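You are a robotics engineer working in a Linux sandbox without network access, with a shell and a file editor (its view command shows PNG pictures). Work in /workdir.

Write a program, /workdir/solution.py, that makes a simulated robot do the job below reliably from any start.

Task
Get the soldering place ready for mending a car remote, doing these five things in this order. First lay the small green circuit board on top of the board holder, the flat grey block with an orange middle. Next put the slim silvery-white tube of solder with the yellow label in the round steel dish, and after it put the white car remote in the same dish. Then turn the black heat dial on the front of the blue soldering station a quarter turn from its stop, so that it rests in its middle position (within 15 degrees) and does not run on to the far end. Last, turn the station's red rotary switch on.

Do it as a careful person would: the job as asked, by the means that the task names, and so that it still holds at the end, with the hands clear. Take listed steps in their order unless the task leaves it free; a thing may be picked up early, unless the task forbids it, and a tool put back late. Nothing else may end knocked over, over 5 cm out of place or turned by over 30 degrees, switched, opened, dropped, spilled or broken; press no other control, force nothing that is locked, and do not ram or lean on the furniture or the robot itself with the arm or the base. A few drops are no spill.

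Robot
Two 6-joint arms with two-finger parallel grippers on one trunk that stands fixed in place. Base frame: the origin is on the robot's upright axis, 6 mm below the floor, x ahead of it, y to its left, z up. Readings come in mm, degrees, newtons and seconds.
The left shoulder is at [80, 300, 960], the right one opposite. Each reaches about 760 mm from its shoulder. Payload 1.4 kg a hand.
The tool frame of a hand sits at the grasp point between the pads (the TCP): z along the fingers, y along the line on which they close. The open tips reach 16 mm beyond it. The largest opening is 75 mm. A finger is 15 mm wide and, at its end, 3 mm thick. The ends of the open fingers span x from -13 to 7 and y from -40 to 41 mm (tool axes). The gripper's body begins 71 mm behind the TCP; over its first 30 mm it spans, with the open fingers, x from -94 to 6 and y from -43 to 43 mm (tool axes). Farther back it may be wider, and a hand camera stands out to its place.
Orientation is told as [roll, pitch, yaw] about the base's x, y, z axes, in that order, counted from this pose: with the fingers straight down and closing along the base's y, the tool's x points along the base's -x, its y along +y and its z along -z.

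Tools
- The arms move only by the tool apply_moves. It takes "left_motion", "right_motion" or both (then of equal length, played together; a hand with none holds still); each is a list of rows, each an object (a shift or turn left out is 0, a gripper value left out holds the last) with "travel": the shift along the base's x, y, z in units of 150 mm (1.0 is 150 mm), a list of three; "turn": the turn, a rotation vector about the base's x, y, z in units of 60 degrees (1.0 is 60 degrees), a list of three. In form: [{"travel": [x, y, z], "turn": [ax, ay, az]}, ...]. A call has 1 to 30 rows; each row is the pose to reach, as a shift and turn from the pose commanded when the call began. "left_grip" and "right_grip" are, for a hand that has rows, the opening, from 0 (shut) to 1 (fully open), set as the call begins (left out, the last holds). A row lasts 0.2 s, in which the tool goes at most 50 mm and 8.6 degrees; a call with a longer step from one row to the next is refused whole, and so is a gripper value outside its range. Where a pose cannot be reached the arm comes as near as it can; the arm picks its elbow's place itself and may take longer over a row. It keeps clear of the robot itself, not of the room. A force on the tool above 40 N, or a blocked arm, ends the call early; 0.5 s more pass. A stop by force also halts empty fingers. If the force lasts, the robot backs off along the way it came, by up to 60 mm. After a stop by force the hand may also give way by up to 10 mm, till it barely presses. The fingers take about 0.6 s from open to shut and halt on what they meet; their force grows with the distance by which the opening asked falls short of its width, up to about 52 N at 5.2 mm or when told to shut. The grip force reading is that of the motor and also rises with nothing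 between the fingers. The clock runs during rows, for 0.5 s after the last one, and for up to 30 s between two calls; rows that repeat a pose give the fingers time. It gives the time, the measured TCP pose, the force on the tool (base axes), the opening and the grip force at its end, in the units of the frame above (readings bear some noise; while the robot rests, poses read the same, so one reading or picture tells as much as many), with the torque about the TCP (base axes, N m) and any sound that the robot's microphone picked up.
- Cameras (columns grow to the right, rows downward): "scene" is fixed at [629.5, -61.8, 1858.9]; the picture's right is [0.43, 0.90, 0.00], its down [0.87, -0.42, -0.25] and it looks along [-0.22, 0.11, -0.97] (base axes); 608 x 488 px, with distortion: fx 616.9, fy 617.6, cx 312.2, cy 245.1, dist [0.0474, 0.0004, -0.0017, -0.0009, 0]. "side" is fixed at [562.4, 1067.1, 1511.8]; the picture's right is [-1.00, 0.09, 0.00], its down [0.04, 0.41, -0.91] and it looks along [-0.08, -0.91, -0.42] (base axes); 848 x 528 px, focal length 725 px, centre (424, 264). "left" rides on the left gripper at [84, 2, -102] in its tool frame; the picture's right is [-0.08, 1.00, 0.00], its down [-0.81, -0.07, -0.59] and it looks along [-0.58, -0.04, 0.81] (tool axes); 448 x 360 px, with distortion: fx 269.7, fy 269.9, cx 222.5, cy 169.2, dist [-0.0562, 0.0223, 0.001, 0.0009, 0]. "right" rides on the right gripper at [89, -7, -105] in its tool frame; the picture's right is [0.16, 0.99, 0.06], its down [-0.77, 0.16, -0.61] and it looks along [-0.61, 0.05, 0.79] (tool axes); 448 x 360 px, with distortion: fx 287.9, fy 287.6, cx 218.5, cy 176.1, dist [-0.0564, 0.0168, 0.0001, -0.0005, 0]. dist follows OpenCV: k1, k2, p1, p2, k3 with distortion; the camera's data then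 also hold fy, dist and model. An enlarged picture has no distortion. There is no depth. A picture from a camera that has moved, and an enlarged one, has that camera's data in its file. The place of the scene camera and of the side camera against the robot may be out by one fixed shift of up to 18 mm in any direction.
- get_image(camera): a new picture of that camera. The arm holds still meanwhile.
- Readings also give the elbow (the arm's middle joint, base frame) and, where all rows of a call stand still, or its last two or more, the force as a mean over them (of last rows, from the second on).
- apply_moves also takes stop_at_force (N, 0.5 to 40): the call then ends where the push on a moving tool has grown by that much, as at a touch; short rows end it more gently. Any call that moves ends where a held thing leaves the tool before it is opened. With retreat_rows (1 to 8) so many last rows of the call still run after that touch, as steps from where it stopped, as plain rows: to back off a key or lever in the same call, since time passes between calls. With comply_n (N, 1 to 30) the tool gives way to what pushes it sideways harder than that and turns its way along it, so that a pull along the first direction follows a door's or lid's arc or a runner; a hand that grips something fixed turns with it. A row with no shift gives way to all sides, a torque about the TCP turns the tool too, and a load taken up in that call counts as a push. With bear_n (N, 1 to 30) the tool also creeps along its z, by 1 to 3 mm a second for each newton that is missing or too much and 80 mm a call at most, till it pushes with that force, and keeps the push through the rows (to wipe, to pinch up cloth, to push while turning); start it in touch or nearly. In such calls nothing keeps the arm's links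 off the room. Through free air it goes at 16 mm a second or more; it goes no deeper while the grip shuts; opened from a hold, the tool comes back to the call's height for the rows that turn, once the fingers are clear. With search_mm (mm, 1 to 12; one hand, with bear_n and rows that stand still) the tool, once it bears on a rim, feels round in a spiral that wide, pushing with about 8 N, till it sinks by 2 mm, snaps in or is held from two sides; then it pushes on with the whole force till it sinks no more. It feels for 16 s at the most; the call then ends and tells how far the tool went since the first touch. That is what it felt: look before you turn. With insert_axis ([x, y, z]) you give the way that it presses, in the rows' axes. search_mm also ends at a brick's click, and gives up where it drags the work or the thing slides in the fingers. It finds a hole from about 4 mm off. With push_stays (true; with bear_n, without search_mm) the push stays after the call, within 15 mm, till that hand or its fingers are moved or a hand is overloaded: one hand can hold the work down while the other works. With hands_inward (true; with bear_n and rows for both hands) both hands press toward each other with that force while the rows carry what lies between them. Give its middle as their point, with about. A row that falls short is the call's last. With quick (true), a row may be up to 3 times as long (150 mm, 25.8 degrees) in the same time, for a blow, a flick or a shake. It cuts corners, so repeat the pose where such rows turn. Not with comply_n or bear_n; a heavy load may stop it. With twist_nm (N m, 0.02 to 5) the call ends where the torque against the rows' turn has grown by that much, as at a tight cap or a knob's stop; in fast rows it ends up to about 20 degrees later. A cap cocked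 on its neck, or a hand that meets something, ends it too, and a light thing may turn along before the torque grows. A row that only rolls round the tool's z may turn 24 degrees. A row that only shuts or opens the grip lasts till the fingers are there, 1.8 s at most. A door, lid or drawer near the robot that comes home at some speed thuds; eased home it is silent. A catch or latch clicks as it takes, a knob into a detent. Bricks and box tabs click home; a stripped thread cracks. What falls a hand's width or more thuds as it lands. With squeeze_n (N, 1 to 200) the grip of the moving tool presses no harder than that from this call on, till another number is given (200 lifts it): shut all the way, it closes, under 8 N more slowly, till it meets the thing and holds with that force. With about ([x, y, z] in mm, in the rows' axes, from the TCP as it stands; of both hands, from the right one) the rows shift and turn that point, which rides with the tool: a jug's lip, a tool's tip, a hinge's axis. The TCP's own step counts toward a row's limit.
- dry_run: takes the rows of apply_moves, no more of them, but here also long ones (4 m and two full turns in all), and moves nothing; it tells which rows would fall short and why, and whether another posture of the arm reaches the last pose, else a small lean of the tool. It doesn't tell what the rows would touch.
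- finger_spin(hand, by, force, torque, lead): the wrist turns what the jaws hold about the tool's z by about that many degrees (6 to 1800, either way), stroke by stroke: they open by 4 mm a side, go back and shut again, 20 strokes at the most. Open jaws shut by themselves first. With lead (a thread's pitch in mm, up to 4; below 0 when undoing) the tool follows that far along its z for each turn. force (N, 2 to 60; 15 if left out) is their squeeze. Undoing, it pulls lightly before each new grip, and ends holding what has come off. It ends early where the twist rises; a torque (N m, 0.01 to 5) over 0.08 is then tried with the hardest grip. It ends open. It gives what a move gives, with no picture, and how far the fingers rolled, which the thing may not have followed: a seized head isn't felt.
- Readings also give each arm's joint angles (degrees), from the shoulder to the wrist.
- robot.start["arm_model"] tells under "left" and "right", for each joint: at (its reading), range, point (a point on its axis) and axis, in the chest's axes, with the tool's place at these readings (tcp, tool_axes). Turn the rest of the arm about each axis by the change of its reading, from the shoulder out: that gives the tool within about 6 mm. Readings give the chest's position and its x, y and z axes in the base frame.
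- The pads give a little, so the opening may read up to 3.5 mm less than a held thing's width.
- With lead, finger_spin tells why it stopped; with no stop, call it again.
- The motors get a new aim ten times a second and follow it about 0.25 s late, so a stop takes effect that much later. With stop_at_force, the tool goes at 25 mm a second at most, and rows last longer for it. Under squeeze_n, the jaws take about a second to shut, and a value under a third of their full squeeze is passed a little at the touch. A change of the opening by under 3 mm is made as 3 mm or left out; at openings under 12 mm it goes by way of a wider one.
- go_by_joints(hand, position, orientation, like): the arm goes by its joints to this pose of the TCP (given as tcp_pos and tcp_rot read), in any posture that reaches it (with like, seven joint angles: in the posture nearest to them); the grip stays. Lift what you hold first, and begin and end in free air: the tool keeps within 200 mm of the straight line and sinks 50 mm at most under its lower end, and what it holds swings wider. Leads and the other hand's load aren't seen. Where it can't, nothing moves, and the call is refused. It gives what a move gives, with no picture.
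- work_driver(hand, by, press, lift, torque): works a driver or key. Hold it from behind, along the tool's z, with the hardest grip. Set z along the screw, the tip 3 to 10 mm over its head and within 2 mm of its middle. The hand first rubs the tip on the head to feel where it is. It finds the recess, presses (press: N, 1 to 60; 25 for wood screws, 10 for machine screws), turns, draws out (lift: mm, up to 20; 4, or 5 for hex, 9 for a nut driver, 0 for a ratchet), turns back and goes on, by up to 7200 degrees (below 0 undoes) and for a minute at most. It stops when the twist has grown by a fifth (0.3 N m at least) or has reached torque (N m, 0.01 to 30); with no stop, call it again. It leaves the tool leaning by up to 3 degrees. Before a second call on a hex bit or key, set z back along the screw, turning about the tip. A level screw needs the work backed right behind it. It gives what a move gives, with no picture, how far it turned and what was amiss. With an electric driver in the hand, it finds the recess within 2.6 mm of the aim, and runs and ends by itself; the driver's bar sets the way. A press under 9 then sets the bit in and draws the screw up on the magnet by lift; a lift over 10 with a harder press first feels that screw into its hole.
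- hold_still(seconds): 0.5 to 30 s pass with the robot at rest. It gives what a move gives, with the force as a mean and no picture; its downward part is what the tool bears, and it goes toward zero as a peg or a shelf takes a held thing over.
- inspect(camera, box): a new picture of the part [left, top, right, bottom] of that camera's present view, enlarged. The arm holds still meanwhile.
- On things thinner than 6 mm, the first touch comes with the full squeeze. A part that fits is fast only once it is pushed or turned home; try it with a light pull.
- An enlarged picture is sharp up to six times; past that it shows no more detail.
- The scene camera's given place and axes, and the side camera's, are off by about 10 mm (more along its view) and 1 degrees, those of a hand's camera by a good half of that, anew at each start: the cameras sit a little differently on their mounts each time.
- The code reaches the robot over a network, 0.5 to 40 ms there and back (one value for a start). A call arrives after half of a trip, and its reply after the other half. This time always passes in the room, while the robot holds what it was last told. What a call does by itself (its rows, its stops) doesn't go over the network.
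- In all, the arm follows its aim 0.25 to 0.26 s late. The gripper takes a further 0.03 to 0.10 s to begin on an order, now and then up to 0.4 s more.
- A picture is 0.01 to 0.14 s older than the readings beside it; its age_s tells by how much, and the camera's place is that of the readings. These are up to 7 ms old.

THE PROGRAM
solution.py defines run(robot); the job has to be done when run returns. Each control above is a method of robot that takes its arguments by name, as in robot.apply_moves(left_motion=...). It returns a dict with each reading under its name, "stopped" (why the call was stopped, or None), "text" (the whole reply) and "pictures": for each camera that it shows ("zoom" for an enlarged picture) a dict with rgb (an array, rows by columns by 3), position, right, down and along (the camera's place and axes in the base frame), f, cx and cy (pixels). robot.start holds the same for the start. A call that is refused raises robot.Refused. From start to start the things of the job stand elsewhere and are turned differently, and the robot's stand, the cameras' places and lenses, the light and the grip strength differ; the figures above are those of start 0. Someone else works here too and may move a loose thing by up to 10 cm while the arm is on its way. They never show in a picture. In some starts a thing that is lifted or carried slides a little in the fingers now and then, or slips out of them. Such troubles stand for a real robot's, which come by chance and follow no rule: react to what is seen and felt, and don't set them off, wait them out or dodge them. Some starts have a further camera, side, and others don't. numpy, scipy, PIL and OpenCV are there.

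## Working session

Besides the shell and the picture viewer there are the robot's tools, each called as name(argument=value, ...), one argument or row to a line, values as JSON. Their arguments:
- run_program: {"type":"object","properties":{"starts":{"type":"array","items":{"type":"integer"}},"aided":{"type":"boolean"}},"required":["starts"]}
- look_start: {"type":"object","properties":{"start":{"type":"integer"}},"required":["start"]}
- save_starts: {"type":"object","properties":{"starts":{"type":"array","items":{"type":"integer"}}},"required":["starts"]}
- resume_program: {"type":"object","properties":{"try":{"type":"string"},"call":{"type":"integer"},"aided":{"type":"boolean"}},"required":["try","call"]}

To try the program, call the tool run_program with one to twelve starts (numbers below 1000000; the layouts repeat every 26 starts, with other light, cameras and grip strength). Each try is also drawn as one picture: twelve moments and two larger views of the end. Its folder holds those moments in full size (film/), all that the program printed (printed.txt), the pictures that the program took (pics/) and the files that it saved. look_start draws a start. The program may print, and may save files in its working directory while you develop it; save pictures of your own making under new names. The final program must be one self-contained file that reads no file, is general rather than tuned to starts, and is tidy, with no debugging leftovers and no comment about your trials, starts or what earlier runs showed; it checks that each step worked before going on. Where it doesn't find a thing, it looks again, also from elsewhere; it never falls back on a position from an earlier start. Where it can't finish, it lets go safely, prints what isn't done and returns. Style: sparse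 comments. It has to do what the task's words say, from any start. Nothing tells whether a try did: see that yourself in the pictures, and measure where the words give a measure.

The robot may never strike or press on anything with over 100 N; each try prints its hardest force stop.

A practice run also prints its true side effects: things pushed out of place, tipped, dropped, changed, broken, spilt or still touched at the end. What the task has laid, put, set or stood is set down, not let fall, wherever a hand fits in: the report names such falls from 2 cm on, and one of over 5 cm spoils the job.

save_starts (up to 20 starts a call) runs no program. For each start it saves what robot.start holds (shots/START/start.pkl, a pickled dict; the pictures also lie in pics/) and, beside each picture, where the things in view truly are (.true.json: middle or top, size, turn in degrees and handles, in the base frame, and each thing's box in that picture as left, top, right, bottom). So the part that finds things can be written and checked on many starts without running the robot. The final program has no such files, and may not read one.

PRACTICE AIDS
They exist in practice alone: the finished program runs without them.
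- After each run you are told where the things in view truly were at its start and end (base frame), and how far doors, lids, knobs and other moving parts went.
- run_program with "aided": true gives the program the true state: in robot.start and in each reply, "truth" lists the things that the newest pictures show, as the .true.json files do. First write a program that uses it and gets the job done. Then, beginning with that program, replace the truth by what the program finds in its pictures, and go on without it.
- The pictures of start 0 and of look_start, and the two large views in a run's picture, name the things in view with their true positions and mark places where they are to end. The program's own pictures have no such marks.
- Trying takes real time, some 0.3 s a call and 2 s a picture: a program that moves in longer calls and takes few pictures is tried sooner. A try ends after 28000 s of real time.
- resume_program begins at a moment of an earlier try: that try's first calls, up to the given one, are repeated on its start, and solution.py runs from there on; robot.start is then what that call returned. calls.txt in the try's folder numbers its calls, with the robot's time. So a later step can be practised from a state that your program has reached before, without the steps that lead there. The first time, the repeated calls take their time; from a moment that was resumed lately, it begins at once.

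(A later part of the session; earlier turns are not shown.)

```bash
cd /workdir && cut -d' ' -f4- runs/043_*/calls.txt | sed -E 's/[0-9.]+/N/g' | sort | uniq -c | sort -rn | head -20; sed -n 1,400p solution.py
```

```text
   2385 apply_moves
    804 inspect
    312 get_image
    213 go_by_joints
"""Gets the soldering place ready: board on holder, solder and remote in dish, dial to middle, switch on.

Lengths are in mm and angles in degrees. Arms and cameras are first calibrated against each other by
matching the bench's wood grain between their pictures; all later work is done in that common frame.
"""
import itertools
from collections import Counter, namedtuple

import cv2
import numpy as np
from scipy import ndimage
from scipy.optimize import least_squares, minimize
from scipy.spatial.transform import Rotation

SIDES = {"left": 1, "right": -1}
UP = np.array([0.0, 0.0, 1.0])
TOOL_DOWN = np.diag([-1.0, 1.0, -1.0])
UPPER_ARM, FOREARM, WRIST, HAND, FINGER_OFFSET, ELBOW_BEND = 264.0, 252.2, 74.0, 166.3, 44.0, 13.76
JOINT_LOW = np.array([-148.0, -88, 2, -88, 2, -118])
JOINT_HIGH = np.array([173.0, 118, 175, 88, 178, 118])
JOINT_LAG = np.array([0.17, 0.7, 0.42, 0.42, 0.22, 0.22])
JOINT_SLACK = np.array([0.05, 0.08, 0.08, 0.1, 0.1, 0.2])
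JOINT_EASE = np.array([0.1, 0.12, 0.25, 0.45, 0.6, 0.0])
JOINT_STIFFNESS = np.array([80.0, 80, 80, 10, 10, 10])
SHOULDER_UP = np.array([0.0, -1, 0, 0, 0, 0])
PARKED = np.array([-52.0, -7, 95, 76, 90, 0])
FULL_GAP, TIP = 75.0, 16.0
BENCH_GUESS = 900.0
WOOD_TINT = np.array([0.0, 0.145, 0.215])


class Trouble(Exception):
    """A step cannot be finished."""


# ---------------------------------------------------------------- geometry

def turn(vector):
    return Rotation.from_rotvec(np.array(vector, float), degrees=True).as_matrix()


def about(axis, angle):
    c, s = np.cos(np.radians(angle)), np.sin(np.radians(angle))
    k = "xyz".index(axis)
    i, j = (k + 1) % 3, (k + 2) % 3
    m = np.zeros(np.shape(angle) + (3, 3))
    m[..., k, k], m[..., i, i], m[..., j, j], m[..., i, j], m[..., j, i] = 1, c, c, -s, s
    return m


def turn_between(start, end):
    return Rotation.from_matrix(end @ start.T).as_rotvec(degrees=True)


def unit(vectors):
    return vectors / np.linalg.norm(vectors, axis=-1, keepdims=True)


def heading(angle):
    return about("z", angle)[..., 0]


def bearing(vector):
    return np.degrees(np.arctan2(vector[1], vector[0]))


def wrap(angle, period=360.0):
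    return (angle + period / 2) % period - period / 2


def hand_axes(head, lean, roll=0.0, bank=0.0):
    """Tool axes with the fingers leaning from straight down toward the heading."""
    return about("z", head) @ about("x", bank) @ about("y", -lean) @ TOOL_DOWN @ about("z", roll)


def arm_base(sign):
    return np.array([60.0, 300.0 * sign, 960.0])


def forward(sign, q):
    axes = about("z", -sign * q[..., 0])
    point = arm_base(sign) + 20 * axes[..., 0]
    for angle, length in ((q[..., 1], UPPER_ARM), (q[..., 2] - ELBOW_BEND, FOREARM), (q[..., 3] + ELBOW_BEND, WRIST)):
        axes = axes @ about("y", angle)
        point = point + length * axes[..., 2]
    axes = axes @ about("x", -sign * (q[..., 4] - 90)) @ about("z", -sign * q[..., 5])
    return point + axes @ [FINGER_OFFSET, 0, HAND], axes


def inverse(sign, point, axes):
    """Joint angles of one or many tool poses, and the reach that is left over."""
    x, z = axes[..., 0], axes[..., 2]
    wrist = point - FINGER_OFFSET * x - HAND * z - arm_base(sign)
    head = np.arctan2(wrist[..., 1], wrist[..., 0])
    c, s = np.cos(head), np.sin(head)
    pitch = np.arctan2(z[..., 0] * c + z[..., 1] * s, z[..., 2])
    out = np.hypot(wrist[..., 0], wrist[..., 1]) - 20 - WRIST * np.sin(pitch)
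    up = wrist[..., 2] - WRIST * np.cos(pitch)
    span = np.hypot(out, up)
    bend = np.arccos(np.clip((span ** 2 - UPPER_ARM ** 2 - FOREARM ** 2) / (2 * UPPER_ARM * FOREARM), -1, 0.998))
    shoulder = np.arctan2(out, up) - np.arctan2(FOREARM * np.sin(bend), UPPER_ARM + FOREARM * np.cos(bend))
    level = np.stack([np.cos(pitch) * c, np.cos(pitch) * s, -np.sin(pitch)], -1)
    roll = np.arctan2(np.sum(np.cross(level, x) * z, -1), np.sum(level * x, -1))
    swing = np.arcsin(np.clip(z[..., 1] * c - z[..., 0] * s, -1, 1))
    q = np.stack([-sign * head, shoulder, bend, wrap(pitch - shoulder - bend, 2 * np.pi), sign * swing, -sign * roll], -1)
    return np.degrees(q) + [0, 0, ELBOW_BEND, -ELBOW_BEND, 90, 0], UPPER_ARM + FOREARM - span


def joint_error(fit, q):
    """True minus read joint angles: fixed offsets, and sag that grows with the lever of the arm's weight."""
    wrist = 0.12 * np.sin(np.radians(q[..., 1] + q[..., 2] + q[..., 3]))
    elbow = wrist + 0.48 * np.sin(np.radians(q[..., 1] + q[..., 2] - ELBOW_BEND))
    shoulder = elbow + 0.78 * np.sin(np.radians(q[..., 1]))
    none = np.zeros_like(wrist)
    return fit[:6] + np.stack([none, fit[6] * shoulder, fit[7] * elbow, fit[8] * wrist, none, none], -1)


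def true_pose(sign, fit, q, point, axes):
    read_point, read_axes = forward(sign, q)
    real_point, real_axes = forward(sign, q + joint_error(fit, q))
    return point + real_point - read_point, real_axes @ read_axes.T @ axes


def between(start, end, step, angle):
    shift, twist = end[0] - start[0], turn_between(start[1], end[1])
    count = int(max(np.linalg.norm(shift) / step, np.linalg.norm(twist) / angle)) + 1
    return [(start[0] + shift * k / count, turn(twist * k / count) @ start[1]) for k in range(1, count)] + [end]


def box_corners(*spans):
    return np.array(list(itertools.product(*spans)), float)


# ---------------------------------------------------------------- pictures

class View:
    """An undistorted picture and its camera; axes holds right, down and along as columns."""

    def __init__(self, picture, enlarged=False):
        self.lens = np.array([[picture["f"], 0, picture["cx"]],
                              [0, picture.get("fy", picture["f"]), picture["cy"]], [0, 0, 1.0]])
        self.rgb = np.ascontiguousarray(picture["rgb"], np.uint8)
        self.size = np.array(self.rgb.shape[1::-1])
        if picture.get("dist") is not None:
            maps = cv2.initUndistortRectifyMap(self.lens, np.array(picture["dist"], float), None, self.lens,
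                                               tuple(self.size), cv2.CV_32FC1)
            self.rgb = cv2.remap(self.rgb, *maps, cv2.INTER_LINEAR, borderMode=cv2.BORDER_REPLICATE)
        self.enlarged, self.hidden = enlarged, np.zeros(self.rgb.shape[:2], bool)
        self.tone = self.wood = None
        self.place = np.array(picture["position"], float)
        self.axes = Rotation.from_matrix(np.c_[picture["right"], picture["down"], picture["along"]]).as_matrix()

    def moved(self, change):
        view = object.__new__(View)
        view.__dict__.update(self.__dict__, place=self.place + change[:3], axes=turn(change[3:6]) @ self.axes)
        return view

    def project(self, points):
        seen = (points - self.place) @ self.axes @ self.lens.T
        return seen[..., :2] / np.maximum(seen[..., 2:], 1e-3)

    def rays(self, pixels):
        return np.insert(np.asarray(pixels, float), 2, 1, -1) @ np.linalg.inv(self.lens).T @ self.axes.T

    def pixels(self):
        return np.dstack(np.meshgrid(*map(np.arange, self.size)))

    def steep(self):
        return unit(self.rays(self.pixels()))[..., 2] < -0.28

    def on_level(self, pixels, height):
        rays = self.rays(pixels)
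        return self.place + rays * (height - self.place[2]) / rays[..., 2:]

    def plan(self, image, corner, shape, cell):
        """The image laid onto a level plane (rows along x, columns along y), and where it reaches."""
        warp = self.lens @ self.axes.T @ np.c_[[0, cell, 0], [cell, 0, 0], corner - self.place]
        flags = cv2.INTER_LINEAR | cv2.WARP_INVERSE_MAP
        inside = cv2.warpPerspective(np.full(image.shape[:2], 255, np.uint8), warp, shape[::-1], flags=flags) == 255
        ahead = warp[2, 0] * np.arange(shape[1]) + warp[2, 1] * np.arange(shape[0])[:, None] + warp[2, 2] > 0
        return cv2.warpPerspective(image, warp, shape[::-1], flags=flags), inside & ahead


def blur(image, sigma):
    return cv2.GaussianBlur(image.astype(np.float32), (0, 0), sigma)


def disc(radius):
    size = 2 * max(int(round(radius)), 1) + 1
    return cv2.getStructuringElement(cv2.MORPH_ELLIPSE, (size, size))


def morph(mask, operation, radius):
    return cv2.morphologyEx(mask.astype(np.uint8), operation, disc(radius)) > 0


def largest(mask):
    parts, _ = ndimage.label(mask)
    return parts == np.bincount(parts.ravel(), mask.ravel()).argmax()


def tones(rgb, sigma=1.0):
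    """Log brightness, log red over green and log green over blue."""
    logs = np.log(blur(rgb, sigma) + 4)
    return np.dstack([logs.mean(2), logs[..., 0] - logs[..., 1], logs[..., 1] - logs[..., 2]])


def wood_mask(tone, wood):
    off = tone - wood
    return (np.hypot(off[..., 1], off[..., 2]) < 0.14) & (off[..., 0] > -0.8) & (off[..., 0] < 0.45)


def grain(brightness, mask, fine, coarse):
    """Band-passed texture of even contrast within the mask."""
    weight = mask.astype(np.float32)

    def smooth(image, sigma):
        return blur(image * weight, sigma) / np.maximum(blur(weight, sigma), 1e-3)

    band = smooth(brightness, fine) - smooth(brightness, coarse)
    band -= smooth(band, coarse)
    return weight * band / np.sqrt(smooth(band * band, 2 * coarse) + 0.004 ** 2)


class GrainMap:
    """The bench's wood grain as the scene camera sees it; places a hand camera by matching its picture."""

    CORNER, SHAPE, PATCH = np.array([280.0, -600.0]), (640, 1120), 360

    def __init__(self, views, height):
        self.height = height
        middle = np.zeros(self.SHAPE, bool)
        middle[180:460, 200:950] = True
        self.texture, count = np.zeros(self.SHAPE + (2,), np.float32), np.zeros(self.SHAPE, np.float32)
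        plans = [view.plan(tones(view.rgb), np.r_[self.CORNER, height], self.SHAPE, 1.0) for view in views]
        self.wood = np.median(np.concatenate([tone[inside & middle] for tone, inside in plans]), 0)
        for tone, inside in plans:
            mask = morph(morph(inside & wood_mask(tone, self.wood), cv2.MORPH_CLOSE, 1), cv2.MORPH_ERODE, 3)
            self.texture += np.dstack([grain(tone[..., 0], mask, 2.3, 8), grain(tone[..., 0], mask, 1.0, 5)])
            count += mask
        self.texture = np.dstack([self.texture / np.maximum(count, 1)[..., None], count > 0]).astype(np.float32)

    def cut(self, corner, count, cell):
        start = corner[:2] - self.CORNER
        return cv2.warpAffine(self.texture, np.array([[cell, 0, start[1]], [0, cell, start[0]]]), (count, count),
                              flags=cv2.INTER_LINEAR | cv2.WARP_INVERSE_MAP)

    def wood_in(self, view, tone):
        """The wood's tone in a hand camera's view."""
        pixels = view.pixels()[view.steep()]
        spots = (view.on_level(pixels, self.height)[:, :2] - self.CORNER).T
        samples = tone[view.steep()][ndimage.map_coordinates(self.texture[..., 2], spots, order=0) > 0]
        if len(samples) < 3000:
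            return self.wood
        warmth = samples[:, 1] + samples[:, 2]
        return np.median(samples[warmth > np.percentile(warmth, 80) - 0.17], 0)

    def balance(self, view):
        """Gives the view its wood mask, and tones without colour cast and told against the wood nearby."""
        tone = tones(view.rgb)
        wood = self.wood if view.enlarged else self.wood_in(view, tone)
        view.wood = morph(wood_mask(tone, wood), cv2.MORPH_CLOSE, 1)
        mask = morph(view.wood, cv2.MORPH_ERODE, 3)
        tone = tone - wood
        tone[..., 0] -= blur(tone[..., 0] * mask, 25) / (blur(mask, 25) + 0.01)
        view.tone = tone + WOOD_TINT * np.clip((wood[1] + wood[2]) / WOOD_TINT.sum(), 1, 2) ** 0.5
        return view

    def locate(self, view, wide):
        """The view at its true place and bench points that it matched, or None."""
        mask = morph(view.wood & view.steep() & ~view.hidden, cv2.MORPH_ERODE, 3)
        image = np.dstack([tones(view.rgb, 0.6)[..., 0], mask]).astype(np.float32)
        corner = np.r_[view.place[:2] + 160 * heading(bearing(view.axes[:, 2]))[:2] - self.PATCH / 2, self.height]
        found = [self.align(view, image, corner, guess, 0) for guess in self.guesses(view, image, corner, wide)]
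        best = max(found, key=lambda f: f[1] * np.sqrt(len(f[2])))
        change, likeness, points = self.align(view, image, corner, best[0], 1)
        if best[1] < 0.55 or likeness < 0.4 or len(points) < 2500:
            return None
        return view.moved(change), points[np.random.default_rng(0).choice(len(points), 24)]

    def guesses(self, view, image, corner, wide):
        count, reach = self.PATCH // 3, 22 if wide else 5
        texture = self.cut(corner - 3 * reach, count + 2 * reach, 3.0)[..., 0].copy()
        angles = np.arange(-7.5, 8, 2.5) if wide else [-1.5, 0, 1.5]
        found = []
        for change in itertools.product([0.0], [0.0], [-18, -6, 6, 18] if wide else [0], angles, angles, angles):
            change = np.array(change)
            if np.linalg.norm(change[3:]) > 9.5:
                continue
            seen, inside = view.moved(change).plan(image, corner, (count, count), 3.0)
            inside &= seen[..., 1] > 0.99
            score = cv2.matchTemplate(texture, grain(seen[..., 0], inside, 0.8, 8 / 3), cv2.TM_CCORR)
            change[:2] = 3 * (np.array(np.unravel_index(score.argmax(), score.shape)) - reach)
            found.append((score.max() / np.sqrt(inside.sum() + 100), change))
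        return [change for _, change in sorted(found, key=lambda f: -f[0])[:8 if wide else 3]]

    def align(self, view, image, corner, change, level):
        cell, fine, coarse = ((3.0, 2.4, 8), (1.5, 1.3, 5))[level]
        count = int(self.PATCH / cell)
        known = self.cut(corner, count, cell)
        prior = np.diag([0.025] * 3 + [0.25] * 3)
        for _ in range(15):
            moved = view.moved(change)
            seen, mask = moved.plan(image, corner, (count, count), cell)
            mask &= (seen[..., 1] > 0.99) & (known[..., 2] > 0.99)
            seen = grain(seen[..., 0], mask, fine / cell, coarse / cell)
            mask = morph(mask, cv2.MORPH_ERODE, 1)
            points = corner + cell * np.insert(np.argwhere(mask), 2, 0, 1)
            if len(points) * cell ** 2 < 2000:
                return change, 0.0, points
            slope = np.dstack(np.gradient((seen + known[..., level]) / 2, cell))[mask]
            ray = points - moved.place
            slope = np.c_[slope, -np.sum(slope * ray[:, :2], 1) / ray[:, 2]]
            jacobian = np.c_[slope, np.radians(np.cross(ray, slope))]
            error = (seen - known[..., level])[mask]
            weighted = jacobian.T / (1 + error ** 2)
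            change = change + 1.4 * np.linalg.solve(weighted @ jacobian + prior, weighted @ error - prior @ change)
        return change, np.corrcoef(seen[mask], known[..., level][mask])[0, 1], points


# ---------------------------------------------------------------- clearance

def finger_balls(gap):
    """Balls (x, y, z, radius in tool axes) that cover both fingers."""
    slices = [(14, -5, 4, 1.7, 3), (8, -9.5, 4, 2.3, 3), (0, -16, 3.5, 3, 4), (-9, -22, 3, 4, 4), (-19, -30, 2, 5.2, 4),
              (-32, -42, 0, 7.5, 4), (-50, -84, -4, 11, 6)]
    return np.array([[x, side * (gap / 2 + radius), z, radius] for z, low, high, radius, count in slices
                     for x in np.linspace(low, high, count) for side in (-1, 1)])


def body_balls(mount):
    """Balls that cover the gripper's plate, its motors and the camera on its rod."""
    camera = mount.place - 17 * mount.axes[:, 2]
    balls = [[x, y, -73, 10] for x in np.linspace(-87, -1, 5) for y in np.linspace(-34, 34, 4)]
    balls += [[-FINGER_OFFSET, 0, z, 30] for z in (-100, -125, -150, -175)] + [[-80, 0, -96, 16]]
    return np.array(balls + [[x, camera[1], camera[2], 7] for x in np.linspace(0, camera[0] - 20, 6)] + [[*camera, 16.5]])


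class Room:
    """What stands on the bench, as named upright blocks: a map of distances to the ground plan, and a top."""

    CELL = 2.0
    CORNER, SHAPE = np.array([100.0, -760.0]), (450, 760)
    KINDS = ("leads", 4, 5), ("small things", 22, 38), ("large things", 52, 70), ("machines", 120, 185)

    def __init__(self, bench):
        self.bench, self.blocks = bench, {}
        self.front = np.zeros(2)

    def draw(self, outline):
        cells = np.round(8 * (outline[:, 1::-1] - self.CORNER[::-1]) / self.CELL).astype(np.int32)
        return cv2.fillConvexPoly(np.zeros(self.SHAPE, np.uint8), cv2.convexHull(cells), 1, shift=3) > 0

    def depth(self, mask):
        return self.CELL * np.minimum(cv2.distanceTransform(mask.astype(np.uint8), cv2.DIST_L2, 5), 1e3)

    def put(self, name, mask, top):
        self.blocks[name] = self.depth(~mask) - self.depth(mask), top

    def enter(self, thing):
        hull = thing.hull()
        self.put(thing.name, self.draw(hull), hull[:, 2].max())
        if thing.hollow:
            self.put(thing.name, self.draw(hull) & (self.blocks[thing.name][0] > -7), hull[:, 2].max())

    def read(self, view, known=()):
        """Finds the bench's front edge and takes each unknown thing to be about as high as it is wide."""
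        layers = np.dstack([tones(view.rgb), view.wood]).astype(np.float32)
        layers, seen = view.plan(layers, np.r_[self.CORNER, self.bench], self.SHAPE, self.CELL)
        wood = seen & (layers[..., 3] > 0.5)
        top = largest(morph(morph(wood, cv2.MORPH_CLOSE, 3), cv2.MORPH_OPEN, 6))
        self.find_front(top)
        dark = blur(layers[..., 0] * top, 70) / (blur(top, 70) + 1e-6) - layers[..., 0]
        yellow = blur(layers[..., 2] - layers[..., 1], 1.5)
        inland = self.inland(self.CORNER + self.CELL * np.moveaxis(np.indices(self.SHAPE), 0, -1))
        strange = seen & (inland > 16) & (~wood | (dark > 0.33) | (yellow > np.median(yellow[top]) + 0.08))
        unseen, vacant = ~seen & (inland > 70), inland > 0
        for thing in known:
            hull = thing.hull()
            height = np.ptp(hull[:, 2])
            self.enter(thing)
            strange &= ~morph(self.draw(view.on_level(view.project(hull), self.bench)), cv2.MORPH_DILATE, 3 + height / 8)
            unseen &= self.blocks[thing.name][0] > 2 * height
            vacant &= self.blocks[thing.name][0] > 100
        strange = morph(strange | (unseen & vacant), cv2.MORPH_CLOSE, 6)
        for name, least, height in self.KINDS:
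            if name == "machines":  # their polished walls mirror the wood
                strange |= vacant & (self.depth(self.depth(~strange) < 60) > 59)
            strange &= self.depth(self.depth(strange) < least / 2) < 0.7 * least
            self.put(name, strange, self.bench + height)

    def find_front(self, top):
        columns = np.flatnonzero(top.any(0))
        x, y = (self.CORNER + self.CELL * np.c_[top.argmax(0)[columns], columns]).T
        lines = [np.polyfit(y[[i, j]], x[[i, j]], 1) for i, j in itertools.combinations(range(0, len(x), 25), 2)]
        self.front = max(lines, key=lambda line: np.sum(np.abs(np.polyval(line, y) - x) < 4) * (abs(line[0]) < 0.4))

    def inland(self, points):
        return points[..., 0] - np.polyval(self.front, points[..., 1])
```

View /workdir/runs/043_start255/film.png

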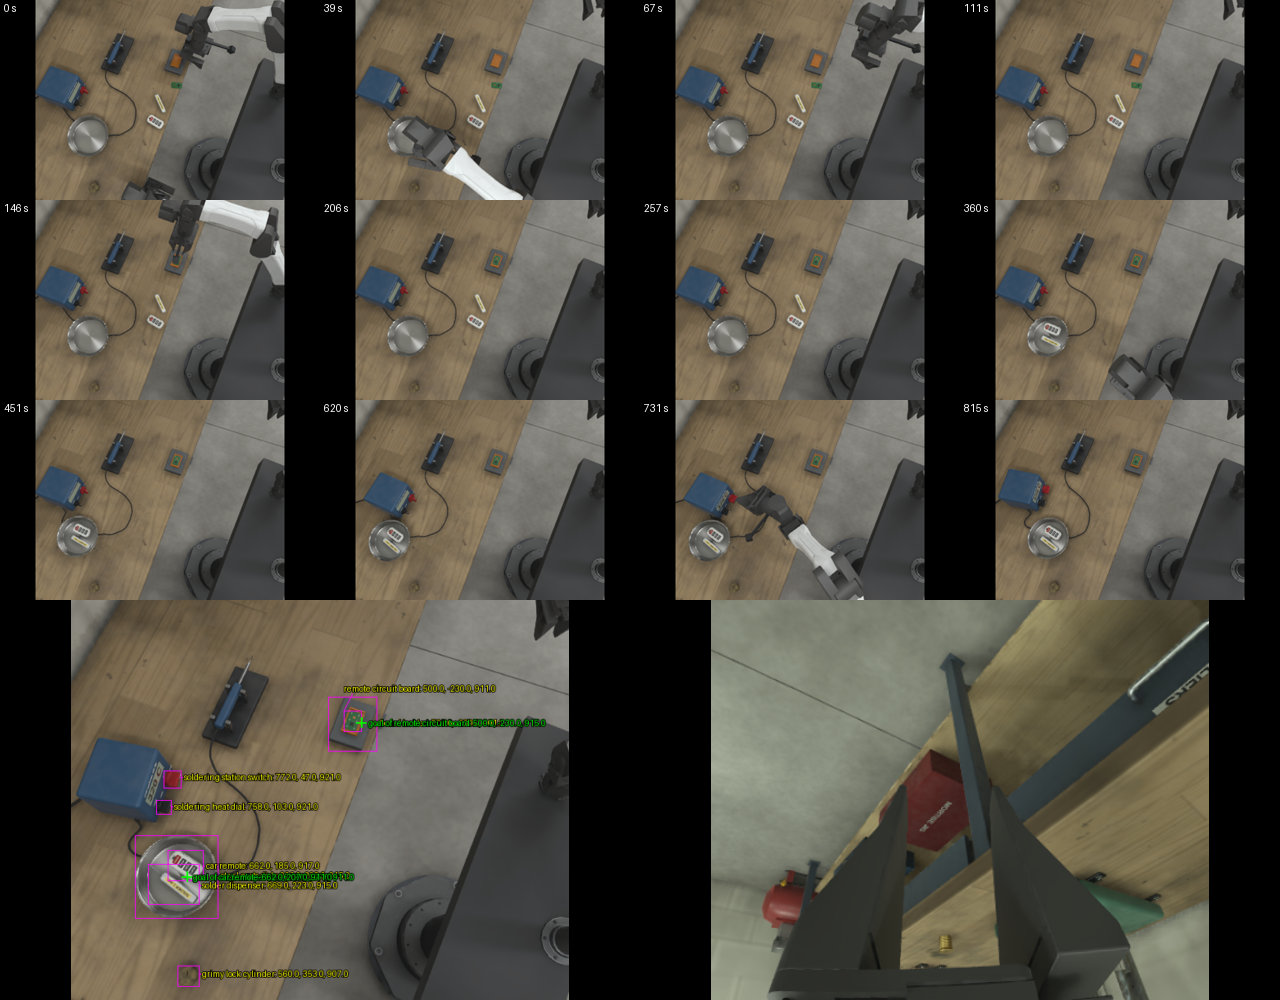

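```bash
cd /workdir && sed -n 1400,1879p solution.py
```

```text
                    box_corners([-12, 0, 12], [-thing.size[1] / 2 - 5, thing.size[1] / 2 + 5], [0])]
        rims = offsets[:, None] + (rim @ about("z", -yaws))[:, None]
        margins = [dish.floor_radius + 2 - np.linalg.norm(rims, axis=-1)]
        margins += [self.place.aside(other, dish.foot + rims) for other in others]
        costs = 2.5 * offsets[:, 2] - 4 * np.min(margins, (0, -1))
        yaw, offset = np.unravel_index(np.argsort(costs, None)[:240], costs.shape)
        feet = dish.foot + offsets[offset] + dish.floor * UP
        return Spots(feet, yaws[yaw], costs[yaw, offset] - costs.min(), dish.height + 1.0)

    def bench_spots(self):
        room = self.place.room
        feet = box_corners(range(360, 621, 20), range(-240, 241, 20), [room.bench])
        space = np.minimum(room.distance(feet, ["bench", self.thing.name]), room.inland(feet))
        costs = 3 * np.maximum(self.thing.size[0] / 2 + self.thing.wire / 2 + 10 - space, 0)
        chosen = []
        for k in np.argsort(costs + 0.05 * (feet[:, 0] + np.abs(feet[:, 1]))):
            if len(chosen) < 8 and all(np.linalg.norm(feet[k] - feet[other]) > 50 for other in chosen):
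                chosen.append(k)
        index, yaws = box_corners(chosen, range(0, 360, 30)).T
        return Spots(feet[index.astype(int)], yaws, costs[index.astype(int)], 25.0)

    def choose(self, costs):
        """Takes the cheapest arm and hold; False if none will do."""
        side, self.hold = np.unravel_index(costs.argmin(), costs.shape)
        self.arm = self.rig.arms[side]
        return costs.min() <= 6 * self.GOOD

    def plan(self, base):
        """Chooses arm and hold. Gives None, or a spot where the thing must be put down for a new grasp."""
        start, end = self.costs(self.here(), self.PLAY)[:, 0], self.costs(self.spots_on(base), 6).min(1)
        total, relay = start + end, None
        if total.min() > self.GOOD:
            spots = self.bench_spots()
            halfway = self.costs(spots._replace(hover=self.HOVER), self.PLAY)
            both = start[:, None] + halfway + (halfway + end[:, None]).min((0, 2))[:, None]
            if both.min() + 20 < total.min():
                k = both.min((0, 2)).argmin()
                total, relay = both[:, k], Spots(spots.feet[k:k + 1], spots.yaws[k:k + 1], np.zeros(1), spots.hover)
        if not self.choose(total):
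            raise Trouble(f"no arm can take the {self.thing.name} to the {base.name}")
        return relay

    def holding(self):
        return -6 < self.arm.gap - self.widths[self.hold] < 4

    def descend(self):
        """Lowers the fingers round the thing; if they sink past where the bench should be, all holds go lower."""
        for _ in range(3):
            point, axes = self.pose(self.thing.foot, self.thing.yaw, self.hold)
            if not self.arm.glide((point - self.thing.press * UP, axes), step=5):
                return False
            error = self.arm.pose()[0] - point
            if error[2] > -2.5 or self.thing.hollow:
                break
            self.points[:, 2] += error[2]
        return np.linalg.norm(error) < 7

    def pick(self, lift=24.0):
        arm, thing, room = self.arm, self.thing, self.place.room
        point, axes = self.pose(thing.foot, thing.yaw, self.hold)
        if not arm.travel(room, point + self.HOVER * UP, axes, gap=FULL_GAP):
            return False
        if not self.place.confirm(thing, self.rig.placed_view(arm)) and np.linalg.norm(thing.foot - self.doubted) > 3:
            self.doubted = thing.foot
            return False
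        point, axes = self.pose(thing.foot, thing.yaw, self.hold)
        above = point + min(thing.height + 6, 22) * UP
        if arm.glide((above, axes), step=10, gap=self.widths[self.hold] + self.PLAY):
            arm.settle(above)
            if self.descend():
                arm.grip(0, 7, squeeze_n=self.SQUEEZE)
        if self.holding() and not arm.adrift:
            hull = (thing.hull() - point) @ axes
            arm.load = np.insert(np.r_[hull, (hull + hull.mean(0)) / 2], 3, 1.0, 1)
            del room.blocks[thing.name]
            arm.rise(lift)
        if self.holding() and len(arm.load):
            return True
        self.awkward += 15 * (np.linalg.norm(self.axes - self.axes[self.hold], axis=(1, 2)) < 0.35)
        return False

    def carry(self, spots):
        """Takes the thing to just above the best of some spots; gives that spot, or None."""
        costs = self.costs(spots, 6)[self.rig.arms.index(self.arm), :, self.hold]
        if costs.min() > 6 * self.GOOD:
            return None
        spot = spots.feet[costs.argmin()], spots.yaws[costs.argmin()]
        point, axes = self.pose(*spot, self.hold)
        for _ in range(2):
            if self.holding() and self.arm.travel(self.place.room, point + spots.hover * UP, axes, margin=12):
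                return spot
        return None

    def carry_to(self, base):
        """Carries the thing over its base and follows the base if that has been moved."""
        start, trusted = self.arm.pose(), False
        for _ in range(4):
            spot, foot = self.carry(self.spots_on(base)), base.foot
            if spot is None:
                return None
            view = self.rig.placed_view(self.arm)
            if self.place.confirm(base, view) or trusted:
                return spot[0] + base.foot - foot, spot[1]
            seen = self.place.recognise(base, view)
            if base.hollow or not seen:  # a hand may see the dish nearly edge-on
                self.arm.travel(self.place.room, start[0] + 30 * UP, start[1])
                if not (self.holding() and (self.place.recognise(base, self.rig.scene_view()) or seen)):
                    return None
                trusted = np.linalg.norm(base.foot - foot) < 5
        return None

    def lower(self, point, axes, sink):
        """Lines the tool up above a point and comes down until it rests on something."""
        if not self.arm.glide((point + 8 * UP, axes), step=10):
            return False
        self.arm.settle(point + 8 * UP)
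        return self.arm.glide((point - sink * UP, axes), step=4)

    def set_down(self, foot, yaw, sink):
        self.lower(*self.pose(foot, yaw, self.hold), sink)
        self.thing.foot, self.thing.yaw = foot, yaw

    def let_go(self):
        """Fingers that open against walls would lift them, so in that case they take hold again and open higher up."""
        arm, opening = self.arm, np.clip(self.arm.gap + 9, 14, FULL_GAP)
        arm.load = np.zeros((0, 4))
        for _ in range(5):
            arm.grip(opening, 4)
            if arm.gap > opening - 2 or arm.adrift:
                break
            arm.grip(opening - 13, 4)
            arm.rise(3)
        arm.rise(self.rig.bench + 80 - arm.pose()[0][2])

    def seat(self, holder, push):
        """Closes the fingers on the tray's rim, to push the board's raised edge in or to draw it in by the other two."""
        board, overhang = self.thing, holder.overhang(self.thing)
        offset = (board.foot - holder.foot) * [1, 1, 0]
        rim = Spots((holder.foot + offset / 2 + holder.high * UP)[None], np.array([holder.yaw]), np.zeros(1), 30.0)
        sideways = self.axes[..., 1] @ about("z", holder.yaw).T @ overhang
        if not self.choose(self.costs(rim, 8)[:, 0] + (-40 if push else 40) * np.abs(sideways)):
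            return
        arm, width = self.arm, self.widths[self.hold]
        point, axes = self.pose(rim.feet[0], holder.yaw, self.hold)
        outward = overhang - sideways[self.hold] * axes[:, 1]
        aim = point + 0.33 * (board.size.sum() - width) * outward - holder.foot
        if not (arm.travel(self.place.room, holder.foot + aim + rim.hover * UP, axes, gap=width + 8, margin=12)
                and self.place.confirm(holder, self.rig.placed_view(arm))):
            return
        if self.lower(holder.foot + aim, axes, board.press) and arm.grip(width - 8, 6, squeeze_n=15) and self.holding():
            goal = arm.pose()[0] - offset / 2 - (offset @ outward / 2 + 2) * outward + 1.5 * UP
            if arm.glide((goal, axes), step=2):
                arm.settle(goal)
            self.let_go()

    def move_to(self, base):
        """One attempt, which may end with the thing on the bench. True if it was released on the base."""
        relay, arrived = self.plan(base), False
        if self.pick():
            spot = self.carry(relay) if relay else self.carry_to(base)
            arrived = bool(spot) and not relay and self.holding()
            spot = spot or self.carry(self.bench_spots()) or self.carry(self.here())
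            if spot and self.holding():
                self.set_down(*spot, 0 if arrived and not base.hollow else 2)
            elif self.holding():
                self.arm.rise(self.rig.bench + TIP - self.arm.pose()[0][2], stop_at_force=15)
        self.let_go()
        return arrived

    def shift_costs(self, offsets):
        """What it costs to shift the thing by each offset without turning it, by arm, offset and hold."""
        thing, room = self.thing, self.place.room
        ways = thing.foot + np.linspace(0, 1, 5)[:, None, None] * offsets
        space = room.distance(ways, ["bench", "leads", thing.name, Tube.name, Remote.name]) - thing.size[0] / 2
        free = (space.min(0) >= np.minimum(space[0], 8)) & (room.inland(ways[-1]) >= min(room.inland(thing.foot), 50))
        spots = Spots(ways[-1], np.full(len(offsets), thing.yaw), np.where(free, 0, np.inf), 20.0)
        return self.costs(self.here(), self.PLAY) + self.costs(spots, self.PLAY)

    def shift(self, offset):
        """Slides the thing a little way over the bench."""
        costs = self.shift_costs(offset[None])[:, 0]
        if not self.choose(costs):
            raise Trouble(f"the {self.thing.name} cannot be shifted")
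        if self.pick(5.0) and not self.arm.adrift and self.arm.haul(offset, step=30.0, rows=15):
            self.arm.relax()
            self.thing.foot = self.thing.foot + offset
        self.let_go()


# ---------------------------------------------------------------- working the knobs

NEAR_PANEL = [Station.name, Dish.name, Tube.name, Remote.name, "leads"]


def crowding(clear):
    return np.where(clear < 0, 1e4, 0.5 * np.maximum(11 - clear, 0) ** 2 + 30 * np.maximum(3 - clear, 0))


class Stroke:
    """The directions from which an arm can pinch a knob's fin while that goes through some angles and places.

    With an even quarter the fingers lie on the fin's faces, with an odd one on its ends.
    """

    HEADS, PITCHES = np.meshgrid(np.arange(-40, 41, 5.0), np.arange(10.5, 49, 1.5), indexing="ij")
    SWAY = np.add.outer([2.0, 0, 2], [1.5, 0.5, 0, 0.5, 1.5])
    BACK, TILTS = 19.0, ((12, 34), (10, 28))

    def __init__(self, place, arm, knob, quarter, angles, offsets, unfinished):
        station = place.station
        self.arm, self.knob, self.dish, self.ends = arm, knob, place.dish, quarter % 2
        self.span = (knob.thickness, knob.length)[self.ends]
        self.opening = self.span + (12, 17)[self.ends]
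        self.unfinished, self.way = unfinished, offsets[-1] - offsets[0]
        self.kind, self.pulls = (knob, arm, quarter, bool(self.way.any())), self.way[0] < 0
        self.sway = self.SWAY * (1e4 if self.way.any() else 1)
        fin = about("x", angles - 90 * quarter)[:, None, None]
        z = hand_axes(self.HEADS, 90 - self.PITCHES)[..., 2] + 0 * fin[..., 2]
        y = unit(unit(fin[..., 1] - z * np.sum(z * fin[..., 1], -1, keepdims=True)) + unit(np.cross(fin[..., 2], z)))
        x = np.cross(y, z)
        lead = (self.span / 2 + 2) * np.abs(y[..., :1]) + 6.5 * np.abs(x[..., :1])
        middle, deepest = ((4.5, 12.0), (9.0, 18.5))[self.ends]
        local = knob.middle + [middle - Knob.FRONT, 0, 0] + z * ((deepest - middle - lead) / z[..., :1] - TIP) + x
        self.points = station.point(local) + offsets[:, None, None]
        self.axes = about("z", station.yaw) @ np.stack([x, y, z], -1)
        tilt, rake = np.degrees(np.arcsin([np.abs(y[..., 0]), -x[..., 0]]))
        tilt[0] += 8 * (not self.ends)
        easy_tilt, most_tilt = (6, 14.5) if self.pulls else self.TILTS[self.ends]
        self.usable = (tilt < most_tilt) & (rake > -25) & (rake < 43 - 18 * np.abs(x[..., 1]))
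        self.usable &= arm.reaches(self.points, self.axes, 1, 2)
        points, axes = self.points[self.usable], self.axes[self.usable]
        middles, radii = arm.balls(points, axes, self.opening)
        middles, self.radii = middles[:, radii > 6], np.tile(radii[radii > 6], 2)
        self.middles = np.concatenate([middles, middles - self.BACK * axes[:, None, :, 2]], 1)
        above = self.middles[..., 2] - place.room.bench - self.radii
        clear = np.minimum(place.room.distance(self.middles, ["bench", *NEAR_PANEL]) - self.radii, 2.5 * above + 2)
        stretch = np.maximum(14 - inverse(arm.sign, points, axes)[1], 0)
        self.costs = (40 + 35 * self.pulls) * (np.maximum(tilt - easy_tilt, 0) / (most_tilt - easy_tilt)) ** 3 + 1e4 * ~self.usable
        self.costs += 0.05 * self.ends * np.maximum(np.abs(rake) - 10, 0) ** 2
        self.costs[self.usable] += crowding(clear.min(1)) + 0.15 * stretch ** 2 + 2.5 * np.maximum(stretch - 7, 0) ** 2

    def totals(self, dish_foot):
        """The least cost of getting to each step in each direction."""
        off = self.middles - dish_foot
        clear = block_distance(np.hypot(off[..., 0], off[..., 1]) - self.dish.size[0] / 2, off[..., 2] - self.dish.height)
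        totals = self.costs.copy()
        totals[self.usable] += crowding((clear - self.radii).min(1) - 1)
        for step in range(1, len(totals)):
            totals[step] += ndimage.grey_erosion(totals[step - 1], structure=-self.sway, mode="nearest")
        return totals + self.unfinished[:, None, None]

    def cost(self, dish_foot):
        return self.totals(dish_foot).min()

    def poses(self):
        totals = self.totals(self.dish.foot)
        steps = [np.unravel_index(totals.argmin(), totals.shape)]
        while steps[0][0]:
            step, head, pitch = steps[0]
            near = np.pad(totals[step - 1], ((1, 1), (2, 2)), constant_values=np.inf)[head:head + 3, pitch:pitch + 5]
            row, column = np.unravel_index((near + self.sway).argmin(), near.shape)
            steps.insert(0, (step - 1, head + row - 1, pitch + column - 2))
        return [(self.points[step], self.axes[step]) for step in steps]


class Panel:
    """Turns the knobs. Where the hand does not fit in or reach, it first shifts the dish or draws the station nearer."""

    ON, LIMIT, KEEP_DISH, KEEP_STATION, SLEW = 90.0, 2000.0, 42.0, 32.0, 0.003

    def __init__(self, place):
        self.place, self.rig, self.station, self.dish = place, place.rig, place.station, place.dish
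        self.displaced = {self.dish: np.zeros(3), self.station: np.zeros(3)}
        self.mover = Mover(place, place.dish)
        self.failures, self.depths, self.turned = Counter(), Counter(), 0.0

    def stroke(self, arm, knob, quarter, angles, offsets, unfinished):
        deeper = self.depths[arm] * heading(self.station.yaw)
        return Stroke(self.place, arm, knob, quarter, angles, offsets + deeper, unfinished)

    def feasible(self, strokes):
        return [stroke for stroke in strokes if stroke.cost(np.zeros(3)) < self.LIMIT]

    def turns(self, knob, offset):
        """Strokes that take a knob over the hump between two detents; the nearer to the next one, the better."""
        strokes = []
        for (quarter, head_start), arm in itertools.product([(0, 8), (1, 0), (1, -9), (2, 8)], self.rig.arms):
            angles = np.linspace(knob.angle + head_start * np.sign(self.ON - knob.angle), self.ON, 11)
            short = np.abs(angles - self.ON) + min(head_start, 0)
            unfinished = np.where(short < 0.42 * abs(self.ON - knob.angle), 0.04 * short ** 2 - min(head_start, 0), 1e4)
            unfinished += (80 + unfinished) * self.failures[knob, arm, quarter, False]
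            if abs(angles[0] - 90 * quarter) < 110:
                strokes.append(self.stroke(arm, knob, quarter, angles, offset[None], unfinished))
        return self.feasible(strokes)

    def drags(self, offset):
        strokes, offsets = [], np.linspace(0, 1, 4)[:, None] * offset
        for knob, quarter, arm, shallow in itertools.product(self.station.knobs, range(-1, 3), self.rig.arms, (0, 4, 8)):
            already_set = knob is self.station.dial and knob.angle > 45
            lever = self.station.point(knob.middle - [Knob.FRONT, 0, 0]) - self.station.point(Station.BODY.mean(0))
            askew = self.turned + self.SLEW * np.cross(lever, offset)[2]
            cost = 20 * already_set + 0.3 * askew ** 2 + 5 * shallow ** 2 + 35 * self.failures[knob, arm, quarter, True] ** 2
            if abs(knob.angle - 90 * quarter) < 110:
                way = offsets - shallow * heading(self.station.yaw)
                strokes.append(self.stroke(arm, knob, quarter, np.full(4, knob.angle), way, np.r_[[1e4] * 3, cost]))
        return self.feasible(strokes)

    def plan_room(self):
        """The cheapest offsets of dish and station with which the knobs can be turned."""
        knobs = [knob for knob in self.station.knobs if knob.angle != self.ON]
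        lengths, angles = np.r_[[[0, 0]], box_corners([20, 38, 60, 80, 100, 130], range(0, 360, 30))].T
        shifts = lengths[:, None] * heading(angles)
        must_return = np.linalg.norm(shifts + self.displaced[self.dish], axis=1) > self.KEEP_DISH - 3
        efforts = np.r_[0, (35 + 0.4 * lengths + 90 * must_return + 0.3 * self.mover.shift_costs(shifts).min((0, 2)))[1:]]
        best = self.LIMIT, None, None
        for distance, aside in [(0, 0), *itertools.product(range(20, 101, 10), (-15, 10))]:
            pull, effort = -distance * heading(aside), (45 + 1.2 * distance) * (distance > 0)
            if effort > best[0]:
                break
            if distance and self.place.room.distance(self.station.hull() + pull, ["bench", *NEAR_PANEL]).min() < 8:
                continue
            groups = [self.turns(knob, pull) for knob in knobs] + ([self.drags(pull)] if distance else [])
            floors = [min((stroke.cost(np.zeros(3)) for stroke in group), default=np.inf) for group in groups]
            apart = self.place.aside(self.station, self.dish.foot + shifts - pull) - self.dish.size[0] / 2
            for k in np.argsort(efforts):
                total = effort + efforts[k] + sum(floors) + crowding(apart[k] - 8) * (distance + k > 0)
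                for group, floor in zip(groups, floors):
                    if total < best[0]:
                        total += min(stroke.cost(self.dish.foot + shifts[k]) for stroke in group) - floor
                if total < best[0]:
                    best = total, shifts[k], pull
        if best[1] is None:
            raise Trouble("no hand can get at the station's knobs")
        return best[1:]

    def track(self, action, *arguments):
        """Runs an action and notes how far it has displaced dish and station."""
        before, yaw = {thing: thing.hull().mean(0) for thing in self.displaced}, self.station.yaw
        action(*arguments)
        if self.dish not in self.place.survey(self.dish, self.station):
            self.place.seek(self.dish)
        self.turned += self.station.yaw - yaw
        for thing in self.displaced:
            self.displaced[thing] += (thing.hull().mean(0) - before[thing]) * [1, 1, 0]

    def aim(self, arm, knob, reach=12, anew=True):
        """Corrects the arm's calibration by where its camera sees a knob and, if asked, reads the knob's angle anew."""
        view = self.rig.hand_view(arm, self.station.point(knob.middle - [Knob.FRONT / 2, 0, 0]), 45)
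        found = self.station.sight(view, knob, reach, anew)
        if found is not None:
            arm.shift, angle = arm.shift - found[0], found[1]
            knob.angle = 90.0 * round(angle / 90) if abs(wrap(angle, 90)) < 11 else angle
        return found is not None

    def pinch(self, stroke, point, axes):
        """Brings the fingers onto the fin from above and shuts them; False if they do not hold it."""
        arm, knob, angle, inward = stroke.arm, stroke.knob, stroke.knob.angle, axes[:, 2]
        self.rig.placed_view(arm)
        before, play, sag = point - Stroke.BACK * inward, (stroke.opening - stroke.span) / 2, np.zeros(3)
        if not (self.aim(arm, knob) and abs(knob.angle - angle) < 15 and arm.glide((before + 20 * UP, axes), step=8)):
            return False
        for _ in range(3):
            if not (arm.glide((before, axes), step=6) and self.aim(arm, knob, 8, False)):
                break
            arm.settle(before)
            if stroke.ends and not arm.glide((before + 4 * inward, axes), step=2):
                break
            if abs((arm.pose()[0] - point) @ axes[:, 1]) > play - 2:
                continue
            if not arm.glide((point - sag, axes), step=3) or (point - arm.pose()[0]) @ inward > 7:
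                break
            if stroke.ends:
                self.aim(arm, knob, 3, False)
                arm.settle(point + axes[:, 1] * ((arm.pose()[0] - point) @ axes[:, 1]), 1.2)
            if arm.q[2] > arm.STRETCHED:
                arm.relax()
            miss = (arm.pose()[0] - point) @ axes
            if abs(miss[0]) > 6 or abs(miss[1]) > play + 2:
                sag += 0.7 * miss[0] * axes[:, 0]
                continue
            arm.grip(0, 7, squeeze_n=200 if stroke.ends or stroke.pulls else 35)
            if arm.adrift or arm.gap < stroke.span + 6.5 or stroke.ends:
                return not arm.adrift and arm.gap > stroke.span - 5
            arm.grip(stroke.opening)
            point = point - 3 * inward
        return False

    def work(self, strokes):
        """Runs the best of some strokes and reads the knob's angle after it."""
        stroke = min(strokes, key=lambda stroke: stroke.cost(self.dish.foot), default=None)
        if stroke is None or stroke.cost(self.dish.foot) > self.LIMIT:
            return
        arm, knob, ((point, axes), *poses) = stroke.arm, stroke.knob, stroke.poses()
        self.failures[stroke.kind] += 1
        if not arm.travel(self.place.room, point - 30 * axes[:, 2] + 40 * UP, axes, gap=stroke.opening):
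            return
        if self.pinch(stroke, point, axes):
            start = arm.pose()[0]
            if not stroke.way.any():
                if stroke.ends:  # jaws that slipped off the ends and shut would throw the knob a detent too far
                    arm.grip(arm.gap - 4.5)
                arm.glide(*poses, step=6)
            elif arm.haul(stroke.way, 3.5 * stroke.pulls):
                self.station.origin = self.station.origin + (arm.pose()[0] - start) * [1, 1, 0]
                self.failures[stroke.kind] -= np.linalg.norm(arm.pose()[0] - start) > 10
        if arm.gap < stroke.span - 5:  # shut on nothing: reach deeper next time
            self.depths[arm] = min(self.depths[arm] + 3, 6)
        arm.relax()
        arm.grip(stroke.opening + 4)
        point, axes = arm.pose()
        arm.glide((point - Stroke.BACK * axes[:, 2], axes), (point - 30 * axes[:, 2] + 30 * UP, axes), step=8)
        arm.grip(FULL_GAP)
        self.aim(arm, knob)

    def turn_on(self, knob):
        """Brings a knob to a quarter turn from its stop."""
        self.track(self.place.park)
        for tries_left in range(10, -1, -1):
            if knob.angle == self.ON:
                return
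            if not tries_left:
                raise Trouble(f"the {knob.name} does not turn")
            shift, pull = self.plan_room()
            if shift.any():
                self.track(self.mover.shift, shift)
            else:
                self.track(self.work, self.drags(pull) if pull.any() else self.turns(knob, pull))

    def tidy(self):
        """Puts back what had to be moved far."""
        for _ in range(4):
            if np.linalg.norm(self.displaced[self.station]) > self.KEEP_STATION:
                ways = (self.drags(-share * self.displaced[self.station]) for share in (1.0, 0.85, 0.7, 0.5))
                self.track(self.work, next((strokes for strokes in ways if any(
                    stroke.cost(self.dish.foot) < 200 for stroke in strokes)), []))
        for _ in range(4):
            if np.linalg.norm(self.displaced[self.dish]) > self.KEEP_DISH:
                ways = box_corners(*[range(-24, 25, 8)] * 2, [0])
                costs = self.mover.shift_costs(ways - self.displaced[self.dish]).min((0, 2)) + 2 * np.linalg.norm(ways, axis=1)
                self.track(self.mover.shift, ways[costs.argmin()] - self.displaced[self.dish])
        for thing, offset in self.displaced.items():
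            if np.linalg.norm(offset) > 48:
                raise Trouble(f"the {thing.name} is not back in its place")

    def finish(self):
        """Tidies up; pushing the station back by a knob must not have turned that."""
        self.tidy()
        for knob in self.station.knobs:
            if knob.angle != self.ON:
                self.turn_on(knob)
                self.tidy()


# ---------------------------------------------------------------- the job

def run(robot):
    def attempt(action, *arguments):
        try:
            action(*arguments)
        except (Trouble, robot.Refused) as trouble:
            print("Gave up:", trouble)
            return False
        return True

    rig = Rig(robot)
    place = Workplace(rig)
    panel = Panel(place)
    steps = [("calibrating the cameras", rig.calibrate),
             ("the board on the holder", place.lay_board),
             ("the solder in the dish", place.stow, place.tube, place.dish),
             ("the remote in the dish", place.stow, place.remote, place.dish),
             ("the heat dial in its middle position", panel.turn_on, place.station.dial),
             ("the red switch on", panel.turn_on, place.station.switch),
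             ("leaving all in its place", panel.finish)]
    for done, (_, *step) in enumerate(steps):
        if not attempt(*step):
            print("Not done:", ", ".join(name for name, *_ in steps[done:]))
            attempt(panel.tidy)
            break
    attempt(place.park)
```

```bash
cd /workdir && for d in runs/043_*; do cmp -s $d/solution.py solution.py && echo "$d same file, printed bytes: $(wc -c < $d/printed.txt), robot time: $(tail -1 $d/calls.txt | cut -d' ' -f2)"; done; grep -n -E "truth|open\(|pickle|imwrite|\.save\(|DEV|print\(" solution.py; grep -n "#" solution.py
```

```text
runs/043_start245 same file, printed bytes: 0, robot time: 640.6
runs/043_start246 same file, printed bytes: 0, robot time: 586.7
runs/043_start247 same file, printed bytes: 0, robot time: 406.2
runs/043_start248 same file, printed bytes: 0, robot time: 463.4
runs/043_start249 same file, printed bytes: 0, robot time: 671.8
runs/043_start250 same file, printed bytes: 0, robot time: 572.0
runs/043_start251 same file, printed bytes: 0, robot time: 524.8
runs/043_start255 same file, printed bytes: 0, robot time: 814.9
runs/043_start262 same file, printed bytes: 0, robot time: 628.0
runs/043_start270 same file, printed bytes: 0, robot time: 697.2
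runs/043_start279 same file, printed bytes: 0, robot time: 552.4
runs/043_start345 same file, printed bytes: 0, robot time: 604.4
1860:            print("Gave up:", trouble)
1876:            print("Not done:", ", ".join(name for name, *_ in steps[done:]))
36:# ---------------------------------------------------------------- geometry
134:# ---------------------------------------------------------------- pictures
321:# ---------------------------------------------------------------- clearance
387:            if name == "machines":  # their polished walls mirror the wood
422:# ---------------------------------------------------------------- arms
427:    STRETCHED = 42.0  # with the elbow straighter than this, only a steady motion keeps the tool's height
502:            if not rows:  # the leads are taken up first, so that all joints set off together
617:# ---------------------------------------------------------------- calibration
797:# ---------------------------------------------------------------- finding things
1176:# ---------------------------------------------------------------- knowing the workplace
1343:# ---------------------------------------------------------------- moving things
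1504:            if base.hollow or not seen:  # a hand may see the dish nearly edge-on
1589:# ---------------------------------------------------------------- working the knobs
1799:                if stroke.ends:  # jaws that slipped off the ends and shut would throw the knob a detent too far
1805:        if arm.gap < stroke.span - 5:  # shut on nothing: reach deeper next time
1853:# ---------------------------------------------------------------- the job
```

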